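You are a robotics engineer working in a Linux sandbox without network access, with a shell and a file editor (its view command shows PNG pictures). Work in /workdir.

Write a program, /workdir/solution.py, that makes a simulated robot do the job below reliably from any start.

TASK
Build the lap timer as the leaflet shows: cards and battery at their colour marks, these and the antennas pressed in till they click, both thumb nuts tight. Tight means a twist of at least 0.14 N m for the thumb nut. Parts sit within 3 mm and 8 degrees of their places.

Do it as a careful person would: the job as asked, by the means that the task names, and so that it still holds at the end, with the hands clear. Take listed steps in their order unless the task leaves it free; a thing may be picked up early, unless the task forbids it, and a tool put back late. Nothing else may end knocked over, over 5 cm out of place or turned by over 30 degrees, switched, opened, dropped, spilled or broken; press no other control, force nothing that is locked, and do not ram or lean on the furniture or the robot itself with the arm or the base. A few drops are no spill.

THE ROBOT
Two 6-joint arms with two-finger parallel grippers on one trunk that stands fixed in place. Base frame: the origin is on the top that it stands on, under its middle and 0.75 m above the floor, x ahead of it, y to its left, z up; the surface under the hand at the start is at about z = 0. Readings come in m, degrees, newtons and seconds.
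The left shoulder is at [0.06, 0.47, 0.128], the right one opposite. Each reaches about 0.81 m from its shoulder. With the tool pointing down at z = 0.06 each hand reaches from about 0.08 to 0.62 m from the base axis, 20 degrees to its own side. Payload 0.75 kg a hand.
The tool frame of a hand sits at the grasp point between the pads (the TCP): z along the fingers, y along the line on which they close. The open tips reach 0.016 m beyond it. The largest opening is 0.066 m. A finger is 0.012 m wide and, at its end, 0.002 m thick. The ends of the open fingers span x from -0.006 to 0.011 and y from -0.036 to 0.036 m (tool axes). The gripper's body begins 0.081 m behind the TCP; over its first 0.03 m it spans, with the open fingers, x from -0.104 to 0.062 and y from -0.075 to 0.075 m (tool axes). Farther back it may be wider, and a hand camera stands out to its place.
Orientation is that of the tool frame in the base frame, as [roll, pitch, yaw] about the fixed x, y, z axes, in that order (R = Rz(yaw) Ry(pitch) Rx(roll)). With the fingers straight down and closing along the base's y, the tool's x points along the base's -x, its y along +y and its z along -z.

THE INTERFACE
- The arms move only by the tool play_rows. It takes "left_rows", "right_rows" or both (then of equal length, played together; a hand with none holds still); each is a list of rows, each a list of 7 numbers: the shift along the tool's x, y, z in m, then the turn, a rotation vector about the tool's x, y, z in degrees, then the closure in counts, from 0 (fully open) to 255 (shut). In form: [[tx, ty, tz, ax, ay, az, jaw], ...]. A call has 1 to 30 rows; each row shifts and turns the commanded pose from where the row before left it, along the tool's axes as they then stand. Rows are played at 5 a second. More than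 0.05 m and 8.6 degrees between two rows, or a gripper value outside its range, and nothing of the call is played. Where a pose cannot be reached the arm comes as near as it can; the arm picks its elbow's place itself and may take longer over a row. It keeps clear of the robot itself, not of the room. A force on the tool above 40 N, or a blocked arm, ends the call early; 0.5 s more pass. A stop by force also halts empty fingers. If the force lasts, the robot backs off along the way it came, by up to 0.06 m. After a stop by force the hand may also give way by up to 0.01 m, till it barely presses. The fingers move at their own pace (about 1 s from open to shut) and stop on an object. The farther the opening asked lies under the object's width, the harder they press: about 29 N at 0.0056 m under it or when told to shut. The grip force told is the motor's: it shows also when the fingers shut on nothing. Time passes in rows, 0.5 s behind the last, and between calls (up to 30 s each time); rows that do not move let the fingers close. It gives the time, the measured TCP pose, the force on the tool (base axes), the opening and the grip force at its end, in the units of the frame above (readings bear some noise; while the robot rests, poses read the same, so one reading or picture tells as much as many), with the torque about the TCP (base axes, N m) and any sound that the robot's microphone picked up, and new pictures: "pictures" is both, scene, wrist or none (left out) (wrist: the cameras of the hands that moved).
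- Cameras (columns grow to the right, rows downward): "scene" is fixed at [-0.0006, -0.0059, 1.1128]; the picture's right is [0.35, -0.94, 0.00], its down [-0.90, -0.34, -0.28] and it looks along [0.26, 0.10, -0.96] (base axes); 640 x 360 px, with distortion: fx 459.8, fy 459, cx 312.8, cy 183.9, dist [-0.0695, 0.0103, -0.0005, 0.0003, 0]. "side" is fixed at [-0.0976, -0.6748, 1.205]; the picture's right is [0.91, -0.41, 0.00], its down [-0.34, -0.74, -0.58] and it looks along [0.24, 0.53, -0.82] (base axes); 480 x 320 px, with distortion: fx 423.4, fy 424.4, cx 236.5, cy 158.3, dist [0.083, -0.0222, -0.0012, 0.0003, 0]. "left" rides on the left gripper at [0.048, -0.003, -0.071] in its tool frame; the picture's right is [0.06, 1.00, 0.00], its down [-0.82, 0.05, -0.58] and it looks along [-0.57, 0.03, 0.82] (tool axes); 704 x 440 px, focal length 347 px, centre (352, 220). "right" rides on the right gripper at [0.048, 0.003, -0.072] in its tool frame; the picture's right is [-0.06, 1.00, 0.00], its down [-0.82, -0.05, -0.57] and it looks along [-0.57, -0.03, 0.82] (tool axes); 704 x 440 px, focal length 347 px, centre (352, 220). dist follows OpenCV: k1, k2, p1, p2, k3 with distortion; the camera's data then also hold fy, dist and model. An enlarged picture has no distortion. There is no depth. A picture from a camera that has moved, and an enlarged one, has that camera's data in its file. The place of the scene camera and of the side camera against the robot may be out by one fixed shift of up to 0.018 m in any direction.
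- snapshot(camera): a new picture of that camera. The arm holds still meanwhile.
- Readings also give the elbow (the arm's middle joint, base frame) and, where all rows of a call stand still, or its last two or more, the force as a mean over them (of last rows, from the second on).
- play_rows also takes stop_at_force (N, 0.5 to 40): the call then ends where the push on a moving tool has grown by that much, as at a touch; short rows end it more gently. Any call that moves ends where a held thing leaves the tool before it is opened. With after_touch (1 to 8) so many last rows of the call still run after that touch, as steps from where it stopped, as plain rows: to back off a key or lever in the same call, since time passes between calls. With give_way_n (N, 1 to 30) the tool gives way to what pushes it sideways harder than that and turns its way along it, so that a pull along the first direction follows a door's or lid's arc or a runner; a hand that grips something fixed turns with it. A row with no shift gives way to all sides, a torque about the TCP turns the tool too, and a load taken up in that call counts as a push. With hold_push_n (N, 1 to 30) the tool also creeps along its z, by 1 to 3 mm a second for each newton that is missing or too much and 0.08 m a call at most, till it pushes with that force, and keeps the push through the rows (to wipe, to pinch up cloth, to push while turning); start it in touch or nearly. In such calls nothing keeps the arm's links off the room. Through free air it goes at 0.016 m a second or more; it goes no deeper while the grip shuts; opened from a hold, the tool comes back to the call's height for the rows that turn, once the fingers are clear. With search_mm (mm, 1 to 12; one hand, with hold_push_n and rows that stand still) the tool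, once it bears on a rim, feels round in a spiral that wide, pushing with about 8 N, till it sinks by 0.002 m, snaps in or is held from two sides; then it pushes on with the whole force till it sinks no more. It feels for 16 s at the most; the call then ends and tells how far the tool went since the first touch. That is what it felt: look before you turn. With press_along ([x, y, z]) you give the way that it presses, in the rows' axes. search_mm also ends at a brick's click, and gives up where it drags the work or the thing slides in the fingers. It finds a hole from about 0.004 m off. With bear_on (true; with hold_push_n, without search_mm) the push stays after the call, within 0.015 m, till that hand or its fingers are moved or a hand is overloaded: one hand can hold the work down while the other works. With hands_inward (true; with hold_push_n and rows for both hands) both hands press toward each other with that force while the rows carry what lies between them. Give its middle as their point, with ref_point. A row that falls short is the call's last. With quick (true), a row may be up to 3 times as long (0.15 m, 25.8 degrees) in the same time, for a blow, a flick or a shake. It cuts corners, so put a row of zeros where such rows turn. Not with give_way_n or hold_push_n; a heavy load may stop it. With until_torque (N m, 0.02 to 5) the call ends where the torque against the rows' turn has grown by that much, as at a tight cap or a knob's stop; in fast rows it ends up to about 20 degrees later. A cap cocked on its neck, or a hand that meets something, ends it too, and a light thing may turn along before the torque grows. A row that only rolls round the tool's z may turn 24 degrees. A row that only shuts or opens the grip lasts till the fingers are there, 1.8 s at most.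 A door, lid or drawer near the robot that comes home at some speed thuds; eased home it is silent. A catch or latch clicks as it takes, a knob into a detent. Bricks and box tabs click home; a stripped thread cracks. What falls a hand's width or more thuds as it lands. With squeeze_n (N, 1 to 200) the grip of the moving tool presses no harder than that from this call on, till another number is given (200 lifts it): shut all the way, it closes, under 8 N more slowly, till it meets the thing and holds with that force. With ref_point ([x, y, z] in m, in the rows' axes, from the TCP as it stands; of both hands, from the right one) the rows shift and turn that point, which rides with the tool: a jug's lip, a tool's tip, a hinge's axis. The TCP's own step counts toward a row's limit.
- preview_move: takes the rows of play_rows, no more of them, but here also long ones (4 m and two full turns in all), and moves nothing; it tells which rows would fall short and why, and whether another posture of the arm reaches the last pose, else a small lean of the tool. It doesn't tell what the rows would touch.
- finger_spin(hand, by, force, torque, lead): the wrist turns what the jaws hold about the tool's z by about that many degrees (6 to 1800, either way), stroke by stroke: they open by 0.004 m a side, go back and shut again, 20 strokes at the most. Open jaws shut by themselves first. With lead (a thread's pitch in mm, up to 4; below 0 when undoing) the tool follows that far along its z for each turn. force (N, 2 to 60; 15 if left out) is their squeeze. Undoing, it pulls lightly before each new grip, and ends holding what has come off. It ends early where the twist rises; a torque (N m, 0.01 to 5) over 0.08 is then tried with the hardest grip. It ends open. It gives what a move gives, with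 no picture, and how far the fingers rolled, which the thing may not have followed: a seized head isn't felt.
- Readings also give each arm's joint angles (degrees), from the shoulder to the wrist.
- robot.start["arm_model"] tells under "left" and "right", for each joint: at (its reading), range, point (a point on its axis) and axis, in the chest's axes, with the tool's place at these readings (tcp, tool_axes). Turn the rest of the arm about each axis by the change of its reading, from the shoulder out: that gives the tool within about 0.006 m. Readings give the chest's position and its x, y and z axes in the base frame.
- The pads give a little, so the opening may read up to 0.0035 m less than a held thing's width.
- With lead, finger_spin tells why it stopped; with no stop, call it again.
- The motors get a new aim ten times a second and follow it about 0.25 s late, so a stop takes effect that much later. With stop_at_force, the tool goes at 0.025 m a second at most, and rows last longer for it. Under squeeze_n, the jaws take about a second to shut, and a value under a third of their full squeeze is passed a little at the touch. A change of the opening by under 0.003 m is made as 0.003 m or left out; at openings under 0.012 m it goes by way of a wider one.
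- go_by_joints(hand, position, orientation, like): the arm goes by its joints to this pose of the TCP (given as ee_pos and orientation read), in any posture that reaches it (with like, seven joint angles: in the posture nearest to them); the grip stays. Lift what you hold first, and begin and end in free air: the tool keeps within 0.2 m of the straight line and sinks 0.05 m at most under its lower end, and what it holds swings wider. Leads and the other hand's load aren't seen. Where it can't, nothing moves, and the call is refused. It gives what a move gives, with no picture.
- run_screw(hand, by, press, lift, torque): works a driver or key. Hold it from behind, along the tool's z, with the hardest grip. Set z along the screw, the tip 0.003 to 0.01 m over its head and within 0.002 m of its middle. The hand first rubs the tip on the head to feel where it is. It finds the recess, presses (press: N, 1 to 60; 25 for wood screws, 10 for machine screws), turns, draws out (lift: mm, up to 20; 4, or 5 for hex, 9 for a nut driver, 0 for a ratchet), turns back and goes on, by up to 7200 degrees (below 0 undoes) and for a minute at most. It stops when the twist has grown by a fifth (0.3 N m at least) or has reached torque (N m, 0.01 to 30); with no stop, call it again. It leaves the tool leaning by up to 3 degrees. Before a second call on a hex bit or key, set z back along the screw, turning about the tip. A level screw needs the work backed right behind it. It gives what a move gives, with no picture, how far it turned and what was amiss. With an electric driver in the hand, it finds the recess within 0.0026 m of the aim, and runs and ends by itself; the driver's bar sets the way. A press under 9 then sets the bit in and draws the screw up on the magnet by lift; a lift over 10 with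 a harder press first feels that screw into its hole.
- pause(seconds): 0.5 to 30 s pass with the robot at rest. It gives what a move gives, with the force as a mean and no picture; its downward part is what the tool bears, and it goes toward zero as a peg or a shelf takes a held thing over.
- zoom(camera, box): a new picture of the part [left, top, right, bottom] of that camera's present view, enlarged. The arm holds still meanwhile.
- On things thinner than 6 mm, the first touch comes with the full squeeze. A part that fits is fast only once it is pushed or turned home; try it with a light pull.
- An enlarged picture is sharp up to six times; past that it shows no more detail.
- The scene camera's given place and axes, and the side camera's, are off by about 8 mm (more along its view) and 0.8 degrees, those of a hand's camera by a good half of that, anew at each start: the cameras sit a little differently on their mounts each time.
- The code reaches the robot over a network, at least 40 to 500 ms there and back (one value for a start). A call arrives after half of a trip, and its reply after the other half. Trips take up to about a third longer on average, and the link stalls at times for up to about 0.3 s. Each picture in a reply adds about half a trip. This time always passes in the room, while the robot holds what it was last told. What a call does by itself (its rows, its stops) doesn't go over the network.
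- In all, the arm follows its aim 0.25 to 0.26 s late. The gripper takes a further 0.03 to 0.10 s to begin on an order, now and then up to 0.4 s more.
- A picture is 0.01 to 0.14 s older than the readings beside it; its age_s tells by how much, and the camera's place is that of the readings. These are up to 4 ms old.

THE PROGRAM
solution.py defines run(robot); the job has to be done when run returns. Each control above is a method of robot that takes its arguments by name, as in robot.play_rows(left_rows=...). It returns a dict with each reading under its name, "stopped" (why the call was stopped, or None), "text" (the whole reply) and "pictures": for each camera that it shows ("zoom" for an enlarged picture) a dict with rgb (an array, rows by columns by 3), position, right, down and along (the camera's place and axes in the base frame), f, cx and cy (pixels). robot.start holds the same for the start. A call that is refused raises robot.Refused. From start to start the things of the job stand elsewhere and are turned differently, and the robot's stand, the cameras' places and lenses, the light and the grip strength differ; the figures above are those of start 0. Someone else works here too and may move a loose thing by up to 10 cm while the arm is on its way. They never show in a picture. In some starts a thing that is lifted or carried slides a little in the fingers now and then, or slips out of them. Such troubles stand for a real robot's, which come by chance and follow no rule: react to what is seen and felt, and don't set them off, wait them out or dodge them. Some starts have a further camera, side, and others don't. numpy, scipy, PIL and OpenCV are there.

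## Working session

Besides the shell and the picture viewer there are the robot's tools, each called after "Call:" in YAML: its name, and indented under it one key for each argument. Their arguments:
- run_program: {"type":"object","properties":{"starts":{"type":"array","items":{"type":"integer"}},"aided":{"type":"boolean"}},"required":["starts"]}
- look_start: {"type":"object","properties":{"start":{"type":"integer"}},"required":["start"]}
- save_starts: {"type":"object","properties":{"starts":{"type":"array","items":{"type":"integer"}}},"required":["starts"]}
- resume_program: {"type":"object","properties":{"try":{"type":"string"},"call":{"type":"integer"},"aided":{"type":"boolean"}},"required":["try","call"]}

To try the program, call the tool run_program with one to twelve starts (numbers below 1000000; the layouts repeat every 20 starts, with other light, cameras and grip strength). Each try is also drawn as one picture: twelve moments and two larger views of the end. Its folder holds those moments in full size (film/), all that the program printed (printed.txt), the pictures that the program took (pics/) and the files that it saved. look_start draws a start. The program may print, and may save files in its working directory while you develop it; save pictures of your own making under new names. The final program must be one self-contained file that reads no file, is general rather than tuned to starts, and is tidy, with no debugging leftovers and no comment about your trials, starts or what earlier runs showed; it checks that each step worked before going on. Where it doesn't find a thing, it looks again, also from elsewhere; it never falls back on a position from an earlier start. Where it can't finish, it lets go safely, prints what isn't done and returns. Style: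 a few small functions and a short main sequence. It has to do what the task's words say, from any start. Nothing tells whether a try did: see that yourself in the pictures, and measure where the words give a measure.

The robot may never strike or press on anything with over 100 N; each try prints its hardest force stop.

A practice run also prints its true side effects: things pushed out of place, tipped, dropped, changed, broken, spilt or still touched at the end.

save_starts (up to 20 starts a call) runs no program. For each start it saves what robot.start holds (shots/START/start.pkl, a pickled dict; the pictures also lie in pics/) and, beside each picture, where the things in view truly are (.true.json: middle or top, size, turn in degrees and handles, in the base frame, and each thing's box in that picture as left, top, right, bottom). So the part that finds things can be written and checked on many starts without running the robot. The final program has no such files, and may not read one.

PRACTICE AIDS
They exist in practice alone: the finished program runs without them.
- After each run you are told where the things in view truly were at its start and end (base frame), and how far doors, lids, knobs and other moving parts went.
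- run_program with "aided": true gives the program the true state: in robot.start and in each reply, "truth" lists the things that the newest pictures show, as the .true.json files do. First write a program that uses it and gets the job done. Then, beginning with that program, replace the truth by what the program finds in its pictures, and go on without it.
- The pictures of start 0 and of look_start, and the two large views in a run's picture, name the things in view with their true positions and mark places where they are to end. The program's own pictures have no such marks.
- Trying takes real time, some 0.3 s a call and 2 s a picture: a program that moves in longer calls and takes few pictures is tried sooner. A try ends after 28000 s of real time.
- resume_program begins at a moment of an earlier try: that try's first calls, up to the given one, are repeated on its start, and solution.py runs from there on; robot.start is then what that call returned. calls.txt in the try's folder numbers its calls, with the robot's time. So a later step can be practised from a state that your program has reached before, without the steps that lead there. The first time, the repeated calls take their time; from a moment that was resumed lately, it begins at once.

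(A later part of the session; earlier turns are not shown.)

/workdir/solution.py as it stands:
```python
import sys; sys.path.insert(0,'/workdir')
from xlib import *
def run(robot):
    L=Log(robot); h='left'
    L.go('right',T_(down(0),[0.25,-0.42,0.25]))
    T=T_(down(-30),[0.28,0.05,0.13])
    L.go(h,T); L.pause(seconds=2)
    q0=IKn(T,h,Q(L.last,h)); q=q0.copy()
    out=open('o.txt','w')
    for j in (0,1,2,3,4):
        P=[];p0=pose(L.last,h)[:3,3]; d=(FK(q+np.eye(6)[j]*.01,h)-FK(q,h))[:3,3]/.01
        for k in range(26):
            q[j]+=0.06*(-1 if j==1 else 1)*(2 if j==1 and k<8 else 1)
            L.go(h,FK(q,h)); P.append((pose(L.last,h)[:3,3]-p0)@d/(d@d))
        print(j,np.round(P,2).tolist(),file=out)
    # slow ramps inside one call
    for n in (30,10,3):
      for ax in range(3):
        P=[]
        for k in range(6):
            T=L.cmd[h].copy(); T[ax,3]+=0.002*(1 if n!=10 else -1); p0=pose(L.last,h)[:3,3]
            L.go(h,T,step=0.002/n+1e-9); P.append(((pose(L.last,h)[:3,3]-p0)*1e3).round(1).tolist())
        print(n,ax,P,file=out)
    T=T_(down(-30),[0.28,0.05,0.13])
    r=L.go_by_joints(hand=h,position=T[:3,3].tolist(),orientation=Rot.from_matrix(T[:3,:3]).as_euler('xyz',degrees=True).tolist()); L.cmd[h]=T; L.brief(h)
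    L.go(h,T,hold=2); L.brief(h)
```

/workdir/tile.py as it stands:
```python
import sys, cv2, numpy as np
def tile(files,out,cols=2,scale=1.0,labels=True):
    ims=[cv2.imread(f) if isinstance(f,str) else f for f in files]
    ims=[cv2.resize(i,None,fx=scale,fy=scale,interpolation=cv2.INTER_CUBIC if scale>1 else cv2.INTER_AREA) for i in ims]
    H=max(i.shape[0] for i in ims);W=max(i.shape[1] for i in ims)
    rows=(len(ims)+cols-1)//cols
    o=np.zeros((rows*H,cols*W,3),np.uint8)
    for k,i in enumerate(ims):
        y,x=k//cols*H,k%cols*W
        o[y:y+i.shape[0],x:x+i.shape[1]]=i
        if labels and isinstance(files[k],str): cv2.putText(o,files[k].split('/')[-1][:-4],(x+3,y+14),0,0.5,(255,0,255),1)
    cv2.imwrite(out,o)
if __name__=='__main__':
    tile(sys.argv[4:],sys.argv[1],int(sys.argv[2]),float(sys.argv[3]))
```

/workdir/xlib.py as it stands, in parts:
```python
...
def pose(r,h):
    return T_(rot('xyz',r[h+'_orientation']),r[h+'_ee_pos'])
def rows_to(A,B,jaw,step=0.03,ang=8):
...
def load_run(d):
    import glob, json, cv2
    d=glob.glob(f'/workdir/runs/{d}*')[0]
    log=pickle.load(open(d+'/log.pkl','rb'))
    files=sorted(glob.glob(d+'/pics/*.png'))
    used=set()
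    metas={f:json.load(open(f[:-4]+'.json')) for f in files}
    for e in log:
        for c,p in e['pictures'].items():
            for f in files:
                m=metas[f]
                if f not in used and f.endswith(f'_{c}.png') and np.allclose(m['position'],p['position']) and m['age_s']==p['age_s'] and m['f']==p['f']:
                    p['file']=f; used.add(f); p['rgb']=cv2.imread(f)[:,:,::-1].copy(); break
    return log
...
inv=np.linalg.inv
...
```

```bash
cd /workdir
mkdir -p src; cat > src/1_geometry.py <<'E'
"""Builds the lap timer: cards, battery, cover, thumb nuts and antennas, in the leaflet's order."""
import itertools

import cv2
import numpy as np
from numpy.linalg import inv, norm
from scipy.ndimage import gaussian_filter1d
from scipy.spatial import ConvexHull
from scipy.spatial.transform import Rotation

MM, DEG = 1e-3, np.pi / 180
UP = np.array([0, 0, 1.0])


class Failed(Exception):
    """A step did not work; the text says what was seen or felt."""


# ---------------------------------------------------------------- geometry

def frame(axes=np.eye(3), origin=(0, 0, 0)):
    T = np.eye(4)
    T[:3, :3], T[:3, 3] = axes, origin
    return T


def shift(x=0, y=0, z=0):
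    return frame(origin=(x, y, z))


def turn(axis, angle):
    """Rotation about "x", "y" or "z"; an array of angles gives an array of frames."""
    i, j = {"x": (1, 2), "y": (2, 0), "z": (0, 1)}[axis]
    T = np.tile(np.eye(4), np.shape(angle) + (1, 1))
    T[..., i, i] = T[..., j, j] = np.cos(angle)
    T[..., j, i], T[..., i, j] = np.sin(angle), -np.sin(angle)
    return T


def apply(T, points):
    return np.asarray(points, float) @ T[:3, :3].T + T[:3, 3]


def to_vec(T):
    return np.r_[T[:3, 3], Rotation.from_matrix(T[:3, :3]).as_rotvec()]


def from_vec(v):
    return frame(Rotation.from_rotvec(v[3:]).as_matrix(), v[:3])


def unit(v):
    return v / (norm(v, axis=-1, keepdims=True) + 1e-12)


def ramp(x, low, high):
    return np.clip((x - low) / (high - low), 0, 1)


def spread(mm, degrees):
    """Covariance of a pose from its standard deviations along and about its own axes."""
    return np.diag(np.r_[np.ones(3) * mm * MM, np.ones(3) * degrees * DEG] ** 2)


def jacobian(function, x, step=1e-6):
    """How the frame function(x) moves, in its own axes, with each entry of x."""
    back = inv(function(x))
    moves = np.array([back @ function(x + d) for d in step * np.eye(len(x))])
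    return np.c_[moves[:, :3, 3], moves[:, 2, 1], moves[:, 0, 2], moves[:, 1, 0]].T / step


# ---------------------------------------------------------------- kinematics

UPPER_ARM, FOREARM, HAND = np.array([0.06, 0, 0.3]), 0.3, 0.1997
TOOL_AXES = frame([[0, 0, 1], [0, 1, 0], [-1, 0, 0]])
JOINT_LOW = np.array([-150, -90, 24, -165, 15, -168]) * DEG
JOINT_HIGH = np.array([150, 65, 165, 165, 120, 168]) * DEG


def links(shoulder, q, error=np.zeros(14)):
    """Frames of elbow, wrist and tool. error: joint offsets, shoulder shift and lean, link lengths."""
    mirror = -np.sign(shoulder[1])
    q = np.moveaxis(np.asarray(q) + error[:6], -1, 0)
    root = shift(*(shoulder + error[6:9])) @ turn("x", error[9]) @ turn("y", error[10])
    elbow = root @ turn("z", mirror * q[0]) @ turn("y", q[1]) @ shift(*(UPPER_ARM + UP * error[11]))
    wrist = elbow @ turn("y", q[2] - np.pi / 2) @ turn("x", mirror * q[3]) @ shift(FOREARM + error[12])
    tool = wrist @ turn("y", q[4]) @ turn("x", mirror * q[5]) @ shift(HAND + error[13]) @ TOOL_AXES
    return elbow, wrist, tool


def joints_for(shoulder, T):
    """Joint angles of the ideal arm, elbow up and wrist bent down; NaN where T is out of reach."""
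    mirror, upper = -np.sign(shoulder[1]), norm(UPPER_ARM)
    d = T[..., :3, 3] - HAND * T[..., :3, 2] - shoulder
    span, crank = norm(d, axis=-1), np.arctan2(UPPER_ARM[0], UPPER_ARM[2])
    with np.errstate(invalid="ignore"):
        lean = np.arccos(d[..., 2] / span) - np.arccos((upper**2 + span**2 - FOREARM**2) / (2 * upper * span))
        bend = np.arccos((span**2 - upper**2 - FOREARM**2) / (2 * upper * FOREARM))
    heading = np.arctan2(d[..., 1], d[..., 0])
    R = turn("y", np.pi / 2 - lean - bend) @ turn("z", -heading) @ T @ TOOL_AXES.T
    return np.stack([mirror * heading, lean - crank, bend + crank,
                     mirror * np.arctan2(R[..., 1, 0], -R[..., 2, 0]), np.arccos(R[..., 0, 0].clip(-1, 1)),
                     mirror * np.arctan2(R[..., 0, 1], R[..., 0, 2])], -1)


def in_range(q):
    return ((q >= JOINT_LOW) & (q <= JOINT_HIGH)).all(-1)
E
cat > src/2_shapes.py <<'E'
# ---------------------------------------------------------------- shapes (given in mm)

class Solid:
    """A convex body. With a colour, its outline is looked for in pictures."""

    def __init__(self, corners, colour=None):
        hull = ConvexHull(np.asarray(corners, float) * MM)
        self.corners, self.colour = hull.points[hull.vertices], colour
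        self.planes = np.unique(hull.equations.round(6), axis=0)

    def hides(self, eye, points, margin):
        """Whether the way from the eye to each point leads through this body."""
        rate = (points - eye) @ self.planes[:, :3].T
        crossing = (margin - self.planes[:, :3] @ eye - self.planes[:, 3]) / np.where(rate == 0, 1e-12, rate)
        return np.where(rate < 0, crossing, 0).max(1) < np.where(rate >= 0, crossing, 1).min(1)


class Outline:
    """Points on a flat border, the way out of the colour at each, and the way the face looks."""

    def __init__(self, points, outward, colour, facing=UP):
        self.points, self.outward = np.array(points, float) * MM, np.array(outward, float)
        self.colour, self.facing = colour, facing

    def placed(self, T):
        R = T[:3, :3]
        return Outline(apply(T, self.points) / MM, self.outward @ R.T, self.colour, R @ self.facing)

    def inverted(self):
        return Outline(self.points / MM, -self.outward, self.colour, self.facing)


def patch(x, y, z, length, width, colour, step=2.0):
    sides = [(1, 0, length, width), (-1, 0, length, width), (0, 1, width, length), (0, -1, width, length)]
    marks = [([x + i * a / 2 - j * t, y + j * a / 2 + i * t, z], [i, j, 0]) for i, j, a, b in sides
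             for t in np.linspace(step / 2 - b / 2, b / 2 - step / 2, max(2, int(b / step)))]
    return Outline(*zip(*marks), colour)


def disc(x, y, z, diameter, colour):
    outward = turn("z", np.arange(16) * np.pi / 8)[:, :3, 0]
    return Outline(outward * diameter / 2 + [x, y, z], outward, colour)


def block(xs, ys, zs, colour=None, rounding=0.0):
    low, high = np.array([xs, ys, zs], float).T
    signs = np.array(list(itertools.product((-1, 1), repeat=3)))[:, None]
    bulges = unit(np.array(list(itertools.product((0, 1), repeat=3)))[1:])
    return Solid(((low + high) / 2 + signs * ((high - low) / 2 + rounding * (bulges - 1))).reshape(-1, 3), colour)


def lathe(x, y, profile, colour=None):
    """A round body from (diameter, height) pairs."""
    ring = turn("z", np.arange(24) * np.pi / 12)[:, :3, 0]
    return Solid(np.vstack([ring * d / 2 + [x, y, z] for d, z in profile]), colour)


def finger_edges(opening):
    """The straight borders of both fingers as the hand's camera sees them, in tool axes."""
    edges = []
    for side in (1, -1):
        for a, b, outward, count in (((8.3, 0, 16), (-1.6, -0.1, 16), (0, -side, 0), 6),
                                     ((-1.6, -0.1, 16), (-18.4, 4.6, -30), (0, -side, 0), 30),
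                                     ((8.5, 2.2, 15), (13.9, 14.2, -12), (1, 0, 0), 20)):
            a, b = (np.array([x, side * (y + opening / 2 / MM), z]) for x, y, z in (a, b))
            across = unit(np.cross(b - a, [48, 0, -71] - a))
            across *= np.sign(across @ outward)
            facing = unit(np.cross(b - a, across))
            facing *= np.sign(facing @ ([48, 0, -71] - a))
            edges.append(Outline(np.linspace(a, b, count + 2)[1:-1], [across] * count, "dark", facing))
    return edges


FINGER = [Solid([(x, y * side, z) for x, y, z in corners]) for side in (1, -1) for corners in (
    [(8.4, 0, 16), (-1.6, 0, 16), (8.4, 2, 16), (-1.6, 2, 16), (-31, 8, -64), (24, 8, -64), (-31, 37, -64),
     (24, 37, -64)],)]


def finger_bodies(opening):
    return [(shift(y=side * opening / 2), body) for side, body in zip((1, -1), FINGER)]
E
cat > src/3_vision.py <<'E'
# ---------------------------------------------------------------- vision

HUES = {"red": (3, 12), "orange": (24, 11), "yellow": (52, 12), "blue": (220, 22), "purple": (278, 25),
        "brass": (39, 14), "green": (125, 40)}


def likeness(rgb, colour):
    """How well each pixel fits a named colour, from 0 to 1."""
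    hsv = cv2.cvtColor(np.ascontiguousarray(rgb, np.float32), cv2.COLOR_RGB2HSV)
    hue, saturation, value = np.moveaxis(hsv, -1, 0)
    if colour == "dark":
        return ramp(value, 0.55, 0.4) * ramp(saturation * value, 0.16, 0.1)
    if colour == "pale":
        return ramp(value, 0.4, 0.55) * ramp(saturation, 0.3, 0.2)
    middle, width = HUES[colour]
    off = abs((hue - middle + 180) % 360 - 180)
    return ramp(off, width + 6, width - 2) * ramp(saturation, 0.22, 0.38) * ramp(value, 0.15, 0.3)


class View:
    """One picture. Poses of things are given in the camera's axes."""

    def __init__(self, picture):
        self.image = picture["rgb"].astype(np.float32) / 255
        self.focal, self.centre = picture["f"], np.array([picture["cx"], picture["cy"]]) - 0.5
        axes = np.array([picture["right"], picture["down"], picture["along"]]).T
        self.told_pose = frame(Rotation.from_matrix(axes).as_matrix(), picture["position"])
        self.blockers, self.maps = [], {}

    def pixels(self, T, points):
        seen = apply(T, points)
        return seen[..., :2] / np.maximum(seen[..., 2:], 1e-3) * self.focal + self.centre

    def colour_map(self, colour):
        if colour not in self.maps:
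            self.maps[colour] = likeness(cv2.GaussianBlur(self.image, (0, 0), 0.8), colour)
        return self.maps[colour]

    def border(self, part, T):
        """Points on a part's border as seen from here, and the outward way at each in the picture."""
        if isinstance(part, Solid):
            uv = self.pixels(T, part.corners)
            ring = cv2.convexHull(uv.astype(np.float32), returnPoints=False)[:, 0]
            ring = np.r_[ring, ring[0]]
            steps = np.diff(uv[ring], axis=0)
            way = np.r_[0, np.cumsum(norm(steps, axis=1))]
            at = np.linspace(1e-6, way[-1], int(np.clip(way[-1] / 3, 12, 120)), endpoint=False)
            points = np.stack([np.interp(at, way, c) for c in part.corners[ring].T], 1)
            along, outward = steps[np.searchsorted(way, at) - 1], self.pixels(T, points) - uv.mean(0)
        else:
            visible = unit(inv(T)[:3, 3] - part.points) @ part.facing > 0.2
            points, way_out = part.points[visible], part.outward[visible] * 1e-4
            uv = self.pixels(T, points)
            along = self.pixels(T, points + np.cross(part.facing, way_out)) - uv
            outward = self.pixels(T, points + way_out) - uv
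        across = unit(along[:, ::-1] * [1, -1])
        return points, across * np.sign((across * outward).sum(1))[:, None]

    def samples(self, shape, T):
        """The border points of a shape that are in plain view, their outward ways and their colours."""
        parts = [k for k, part in enumerate(shape) if part.colour]
        borders = [self.border(shape[k], T) for k in parts]
        points, across = (np.vstack(a) for a in zip(*borders))
        owner = np.repeat(parts, [len(b[0]) for b in borders])
        uv, eye = self.pixels(T, points), inv(T)[:3, 3]
        free = (uv > 3).all(1) & (uv < np.array(self.image.shape[1::-1]) - 4).all(1) & (apply(T, points)[:, 2] > 0.02)
        for k, part in enumerate(shape):
            if isinstance(part, Solid):
                free &= (owner == k) | ~part.hides(eye, points, -0.2 * MM)
        for place, body in self.blockers:
            free &= ~body.hides(inv(place)[:3, 3], apply(inv(place) @ T, points), 0.7 * MM)
        return points[free], across[free], np.array([part.colour or "" for part in shape])[owner[free]]

    def edges(self, uv, across, colours, reach):
        """For each point, how far out the picture's edge of that colour lies, and how sure that is."""
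        t = np.arange(-reach - 4, reach + 4.01, 0.5)
        line, sideways = uv[:, None] + t[:, None] * across[:, None], (across[:, ::-1] * [1, -1])[:, None]
        profile = sum(cv2.remap(self.image, (line + s * sideways).astype(np.float32), None, cv2.INTER_LINEAR,
                                borderMode=cv2.BORDER_REPLICATE) for s in (-1, 0, 1)) / 3
        slope, light_slope = (norm(gaussian_filter1d(p, 1.4, axis=1, order=1), axis=2) for p in (profile, profile**2.6))
        score = (slope >= np.roll(slope, 1, 1)) & (slope > np.roll(slope, -1, 1)) & (abs(t) <= reach)
        score = score * slope / (slope + 0.03) * np.exp(-0.5 * (t / reach) ** 2)
        for colour in set(colours) - {"any"}:
            like = likeness(profile[colours == colour], colour)
            score[colours == colour] *= np.roll(like, 4, 1) * (1 - 0.85 * np.roll(like, -4, 1))
        rows, best = np.arange(len(uv)), score.argmax(1)
        near = (best[:, None] + np.arange(-2, 3)).clip(1, len(t) - 2)
        peak = near[rows, light_slope[rows[:, None], near].argmax(1)]
        a, b, c = (light_slope[rows, peak + k] for k in (-1, 0, 1))
        fine = (0.25 * (a - c) / np.minimum(a - 2 * b + c, -1e-9)).clip(-0.4, 0.4)
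        return t[peak] + fine, ramp(score[rows, best], 0.1, 0.4)

    def slide(self, shape, T, span):
        """Moves a pose across the picture, by up to span pixels, to where the colours fit best."""
        points, across, colours = (a[::2] for a in self.samples(shape, T))
        if len(points) < 6:
            return T
        steps = np.arange(-span, span + 1.0, 3)
        moves, uv = np.stack(np.meshgrid(steps, steps), -1).reshape(-1, 1, 2), self.pixels(T, points)
        score = np.zeros(len(moves))
        for colour, side in itertools.product(set(colours) - {"any"}, (1, -1)):
            probes = (moves + (uv - 3 * side * across)[colours == colour]).astype(np.float32)
            blurred = cv2.GaussianBlur(self.colour_map(colour), (0, 0), 2)
            score += side * cv2.remap(blurred, probes, None, cv2.INTER_LINEAR).sum(1)
        move = moves[(score * (1 - 0.2 * (moves[:, 0] ** 2).sum(1) / span**2)).argmax(), 0]
        return shift(*move * apply(T, points)[:, 2].mean() / self.focal) @ T

    def fit(self, shape, guess, doubt, start=None, reaches=(12, 8, 5, 3, 2, 2)):
        """Lays a shape's borders on the picture's edges; doubt is the covariance of the guess."""
        T, prior = guess if start is None else start, inv(doubt)
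        for reach in reaches:
            points, across, colours = self.samples(shape, T)
            if len(points) < 8:
                return Fit(T, doubt, 0, 0)
            uv = self.pixels(T, points)
            offset, sure = self.edges(uv, across, colours, reach)
            goal = uv + offset[:, None] * across
            for scale in np.array([1, 0.5, 0.25, 0.25]) * reach:
                miss, seen = ((goal - self.pixels(T, points)) * across).sum(1), apply(T, points)
                pull = self.focal / seen[:, 2:] * np.c_[across, -(across * seen[:, :2]).sum(1) / seen[:, 2]] @ T[:3, :3]
                J = np.c_[pull, np.cross(points, pull)]
                weight = sure / (1 + (miss / max(scale, 0.7)) ** 2) ** 2 / max(1.5, scale) ** 2
                H = J.T @ (weight[:, None] * J) + prior
                T = T @ from_vec(np.linalg.solve(H, J.T @ (weight * miss) - prior @ to_vec(inv(guess) @ T)))
        hits = int(((sure > 0.3) & (abs(miss) < 1.3)).sum())
        return Fit(T, inv(H), hits, hits / len(points))


class Fit:
    """A fitted pose, its covariance, and the number and share of border points that met an edge."""

    def __init__(self, pose, doubt, hits, share):
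        self.pose, self.doubt, self.hits, self.share = pose, doubt, hits, share
E
cat > build.py <<'E'
import glob,sys
def source(): return '\n\n'.join(open(f).read().strip('\n')+'\n' for f in sorted(glob.glob('/workdir/src/*.py')))
if __name__=='__main__':
    open('/workdir/core.py','w').write(source())
    if 'final' in sys.argv: open('/workdir/solution.py','w').write(source())
E
python3 build.py
cat > dbg.py <<'E'
import cv2, numpy as np, pickle, glob, json
from core import *
from xlib import load_run, thing
from tile import tile
np.set_printoptions(precision=3,suppress=True,linewidth=170)
def show(v,items,s=1,crop=None,gamma=1):
    im=cv2.resize((v.image[:,:,::-1]**gamma*255).astype(np.uint8),None,fx=s,fy=s,interpolation=cv2.INTER_CUBIC); U=[]
    for shape,T in items:
        X,n,c=v.samples(shape,T)
        if not len(X): continue
        uv=v.pixels(T,X); off,w=v.edges(uv,n,c,2); U.append(uv)
        for u,g in zip(uv,(abs(off)<1.3)&(w>.3)):
            cv2.circle(im,tuple(((u+.5)*s*16-8).astype(int)),14,(255,0,255) if g else (255,255,0),-1,cv2.LINE_AA,4)
    if crop and U:
        U=np.vstack(U); c=((U.min(0)+U.max(0))/2*s); im=cv2.getRectSubPix(im,crop,tuple(map(float,c)))
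    return im
def rpose(e,h): return frame(Rotation.from_euler('xyz',e[h+'_orientation'],degrees=True).as_matrix(),e[h+'_ee_pos'])
def mmdeg(T): return (to_vec(T)/np.r_[[MM]*3,[DEG]*3]).round(1)
E
cat > a9.py <<'E'
from dbg import *
import time
ims=[]
for i in range(20):
    s=pickle.load(open(f'shots/{i}/start.pkl','rb'))
    for h in('left','right'):
        v=View(s['pictures'][h]); X=inv(rpose(s,h))@v.told_pose; sh=finger_edges(s[h+'_gripper_width'])
        best=None;t=time.time()
        for dz in(-0.012,0,0.012):
            T=v.slide(sh,shift(z=dz)@inv(X),45)
            f=v.fit(sh,inv(X),spread(8,1),T,(20,12,8,5,3,2,2))
            if best is None or f.hits>best.hits: best=f
        print(i,h,best.hits,round(best.share,2),mmdeg(inv(X)@inv(best.pose)),(np.sqrt(np.diag(best.doubt))/np.r_[[MM]*3,[DEG]*3]).round(2),round(time.time()-t,2))
        sho=np.array([0.06,0.47*(1 if h=='left' else -1),0.128]); q=joints_for(sho,rpose(s,h))
        assert abs(q/DEG-np.delete(s[h+'_joint angles'],2)).max()<0.4,(q/DEG,s[h+'_joint angles']); assert abs(links(sho,q)[2]-rpose(s,h)).max()<1e-9
        if i<1: v.blockers=[]; ims.append(show(v,[(sh,best.pose)]))
E
python3 a9.py
```

```text
0 left 110 0.98 [ 1.5  6.5  0.3 -0.2  0.5 -0. ] [0.07 0.08 0.2  0.23 0.27 0.14] 0.07
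0 right 112 1.0 [-0.4  0.1  6.7 -0.1 -0.1 -0. ] [0.06 0.09 0.17 0.22 0.25 0.15] 0.07
1 left 108 0.96 [ 0.9 -0.1  2.9 -0.1  0.2 -0. ] [0.07 0.09 0.19 0.23 0.28 0.17] 0.06
1 right 111 0.99 [ 1.2  0.1  0.5  0.1  0.1 -0.2] [0.07 0.09 0.2  0.23 0.28 0.17] 0.07
2 left 112 1.0 [-1.5 -2.6 -3.5 -0.  -0.  -0.1] [0.08 0.1  0.21 0.25 0.3  0.2 ] 0.06
2 right 109 0.97 [-3.  -0.3  1.3  0.1 -0.5  0.6] [0.07 0.09 0.2  0.24 0.28 0.17] 0.06
3 left 112 1.0 [-2.3 -0.5 12.4 -0.  -0.   0.5] [0.06 0.08 0.16 0.2  0.23 0.14] 0.06
3 right 112 1.0 [ 1.9 -2.9  1.2 -0.2 -0.5  0.3] [0.07 0.09 0.19 0.23 0.28 0.17] 0.06
4 left 111 0.99 [ 0.9 -1.6 -5.7  0.  -0.2 -0. ] [0.08 0.1  0.22 0.26 0.31 0.2 ] 0.06
4 right 111 0.99 [ 1.1 -1.7 -7.4 -0.1 -0.3 -0.1] [0.09 0.1  0.23 0.27 0.32 0.21] 0.06
5 left 112 1.0 [ 1.2  3.7  3.4  0.3 -0.1 -0.3] [0.06 0.08 0.19 0.22 0.26 0.14] 0.06
5 right 110 0.98 [ -2.5   0.4 -12.4  -0.3  -0.1  -0.3] [0.09 0.1  0.24 0.28 0.34 0.21] 0.06
6 left 111 0.99 [-0.9 -2.8  2.6  0.1  0.6  0.2] [0.07 0.09 0.19 0.24 0.28 0.18] 0.06
6 right 112 1.0 [ 0.3 -1.4 -8.1  0.  -0.6 -0.3] [0.09 0.1  0.23 0.27 0.33 0.22] 0.06
7 left 102 0.91 [-4.9  2.6  8.7 -0.5  0.1  0.5] [0.07 0.08 0.18 0.21 0.25 0.14] 0.06
7 right 109 0.97 [  0.6  -0.2 -10.1  -0.1  -0.5  -0.2] [0.09 0.1  0.25 0.27 0.34 0.21] 0.06
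8 left 112 1.0 [-2.2 -0.1 -2.3  0.   0.6 -0.5] [0.08 0.09 0.21 0.24 0.29 0.18] 0.06
8 right 112 1.0 [-2.2  1.4 -6.9  0.2 -0.1  1. ] [0.08 0.1  0.22 0.25 0.31 0.19] 0.07
9 left 109 0.97 [-3.8  0.3 -6.  -0.3 -0.4  0.2] [0.08 0.09 0.22 0.25 0.31 0.19] 0.06
9 right 110 0.98 [ 2.1 -0.8 -3.9 -0.1 -0.5  0.4] [0.08 0.1  0.21 0.26 0.31 0.2 ] 0.06
10 left 111 0.99 [ 0.8  1.5  1.2  0.3  0.5 -0.3] [0.07 0.09 0.2  0.23 0.28 0.16] 0.06
10 right 112 1.0 [-2.3  3.7  3.8  0.1 -0.1  0. ] [0.07 0.08 0.19 0.22 0.26 0.15] 0.07
11 left 109 0.97 [ 2.5 -2.9  2.5  0.4  0.6  0.1] [0.07 0.09 0.19 0.23 0.28 0.18] 0.06
11 right 111 0.99 [ 2.4 -2.  -1.1 -0.  -0.1  0.2] [0.08 0.1  0.21 0.25 0.3  0.19] 0.06
12 left 109 0.97 [-8.8  1.1  3.3  0.4  0.3 -0.3] [0.07 0.08 0.2  0.23 0.27 0.15] 0.06
12 right 107 0.96 [ 2.9 -0.9 -1.6  0.3 -0.2  0.6] [0.08 0.09 0.2  0.24 0.29 0.18] 0.07
13 left 108 0.96 [ 3.5 -1.9 -1.7  0.2  0.9 -0.3] [0.08 0.1  0.21 0.25 0.31 0.19] 0.07
13 right 104 0.93 [ 0.7  1.7  1.   0.2 -0.4 -0.5] [0.07 0.09 0.2  0.23 0.28 0.17] 0.06
14 left 112 1.0 [ 0.1  2.5  0.1 -0.2  0.2  0.2] [0.07 0.09 0.2  0.23 0.27 0.16] 0.06
14 right 110 0.98 [ 2.1  3.5 -4.1  0.4 -0.6 -0.1] [0.08 0.09 0.22 0.25 0.3  0.19] 0.06
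15 left 107 0.96 [ 2.   0.7 -2.4 -0.3 -0.2 -0. ] [0.08 0.09 0.21 0.24 0.29 0.18] 0.06
15 right 108 0.96 [-2.7  1.  -4.7 -0.  -0.2 -0.5] [0.09 0.1  0.22 0.26 0.32 0.2 ] 0.07
16 left 104 0.93 [-0.9  2.8  3.   0.1 -0.3 -0.2] [0.07 0.09 0.2  0.25 0.29 0.16] 0.06
16 right 111 0.99 [ 0.2  5.5 -0.6  0.3  0.1 -0.1] [0.07 0.08 0.21 0.23 0.28 0.15] 0.06
17 left 112 1.0 [-5.2  1.6  1.1  0.   0.3  0.2] [0.07 0.09 0.2  0.23 0.28 0.16] 0.06
17 right 110 0.98 [ 0.9  3.8  1.5 -0.3  0.1 -0.2] [0.07 0.08 0.2  0.23 0.27 0.14] 0.06
18 left 112 1.0 [ 1.4 -3.7 -3.3 -0.3  0.7 -0.2] [0.08 0.1  0.21 0.25 0.3  0.2 ] 0.06
18 right 112 1.0 [ 4.7  1.6  2.  -0.2 -0.3  0.5] [0.07 0.08 0.19 0.23 0.27 0.16] 0.06
19 left 112 1.0 [-3.2  0.8  4.5  0.2  0.3  0.4] [0.07 0.08 0.18 0.22 0.26 0.15] 0.06
19 right 112 1.0 [ 2.2  0.1  5.2 -0.1 -0.4  0.3] [0.07 0.09 0.18 0.23 0.27 0.16] 0.06
```

```bash
cd /workdir && ls && cat src/1_geometry.py
```

```text
__pycache__
a1.py
a2.py
a3.py
a4.py
a5.py
a6.py
a7.py
a8.py
a9.py
build.py
core.py
dbg.py
mont.py
pics
res004.pkl
res005.pkl
runs
shots
solution.py
src
start0
tile.py
v
xfit.py
xlib.py
"""Builds the lap timer: cards, battery, cover, thumb nuts and antennas, in the leaflet's order."""
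import itertools

import cv2
import numpy as np
from numpy.linalg import inv, norm
from scipy.ndimage import gaussian_filter1d
from scipy.spatial import ConvexHull
from scipy.spatial.transform import Rotation

MM, DEG = 1e-3, np.pi / 180
UP = np.array([0, 0, 1.0])


class Failed(Exception):
    """A step did not work; the text says what was seen or felt."""


# ---------------------------------------------------------------- geometry

def frame(axes=np.eye(3), origin=(0, 0, 0)):
    T = np.eye(4)
    T[:3, :3], T[:3, 3] = axes, origin
    return T


def shift(x=0, y=0, z=0):
    return frame(origin=(x, y, z))


def turn(axis, angle):
    """Rotation about "x", "y" or "z"; an array of angles gives an array of frames."""
    i, j = {"x": (1, 2), "y": (2, 0), "z": (0, 1)}[axis]
    T = np.tile(np.eye(4), np.shape(angle) + (1, 1))
    T[..., i, i] = T[..., j, j] = np.cos(angle)
    T[..., j, i], T[..., i, j] = np.sin(angle), -np.sin(angle)
    return T


def apply(T, points):
    return np.asarray(points, float) @ T[:3, :3].T + T[:3, 3]


def to_vec(T):
    return np.r_[T[:3, 3], Rotation.from_matrix(T[:3, :3]).as_rotvec()]


def from_vec(v):
    return frame(Rotation.from_rotvec(v[3:]).as_matrix(), v[:3])


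def unit(v):
    return v / (norm(v, axis=-1, keepdims=True) + 1e-12)


def ramp(x, low, high):
    return np.clip((x - low) / (high - low), 0, 1)


def spread(mm, degrees):
    """Covariance of a pose from its standard deviations along and about its own axes."""
    return np.diag(np.r_[np.ones(3) * mm * MM, np.ones(3) * degrees * DEG] ** 2)


def jacobian(function, x, step=1e-6):
    """How the frame function(x) moves, in its own axes, with each entry of x."""
    back = inv(function(x))
    moves = np.array([back @ function(x + d) for d in step * np.eye(len(x))])
    return np.c_[moves[:, :3, 3], moves[:, 2, 1], moves[:, 0, 2], moves[:, 1, 0]].T / step


# ---------------------------------------------------------------- kinematics

UPPER_ARM, FOREARM, HAND = np.array([0.06, 0, 0.3]), 0.3, 0.1997
TOOL_AXES = frame([[0, 0, 1], [0, 1, 0], [-1, 0, 0]])
JOINT_LOW = np.array([-150, -90, 24, -165, 15, -168]) * DEG
JOINT_HIGH = np.array([150, 65, 165, 165, 120, 168]) * DEG


def links(shoulder, q, error=np.zeros(14)):
    """Frames of elbow, wrist and tool. error: joint offsets, shoulder shift and lean, link lengths."""
    mirror = -np.sign(shoulder[1])
    q = np.moveaxis(np.asarray(q) + error[:6], -1, 0)
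    root = shift(*(shoulder + error[6:9])) @ turn("x", error[9]) @ turn("y", error[10])
    elbow = root @ turn("z", mirror * q[0]) @ turn("y", q[1]) @ shift(*(UPPER_ARM + UP * error[11]))
    wrist = elbow @ turn("y", q[2] - np.pi / 2) @ turn("x", mirror * q[3]) @ shift(FOREARM + error[12])
    tool = wrist @ turn("y", q[4]) @ turn("x", mirror * q[5]) @ shift(HAND + error[13]) @ TOOL_AXES
    return elbow, wrist, tool


def joints_for(shoulder, T):
    """Joint angles of the ideal arm, elbow up and wrist bent down; NaN where T is out of reach."""
    mirror, upper = -np.sign(shoulder[1]), norm(UPPER_ARM)
    d = T[..., :3, 3] - HAND * T[..., :3, 2] - shoulder
    span, crank = norm(d, axis=-1), np.arctan2(UPPER_ARM[0], UPPER_ARM[2])
    with np.errstate(invalid="ignore"):
        lean = np.arccos(d[..., 2] / span) - np.arccos((upper**2 + span**2 - FOREARM**2) / (2 * upper * span))
        bend = np.arccos((span**2 - upper**2 - FOREARM**2) / (2 * upper * FOREARM))
    heading = np.arctan2(d[..., 1], d[..., 0])
    R = turn("y", np.pi / 2 - lean - bend) @ turn("z", -heading) @ T @ TOOL_AXES.T
    return np.stack([mirror * heading, lean - crank, bend + crank,
                     mirror * np.arctan2(R[..., 1, 0], -R[..., 2, 0]), np.arccos(R[..., 0, 0].clip(-1, 1)),
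                     mirror * np.arctan2(R[..., 0, 1], R[..., 0, 2])], -1)


def in_range(q):
    return ((q >= JOINT_LOW) & (q <= JOINT_HIGH)).all(-1)
```

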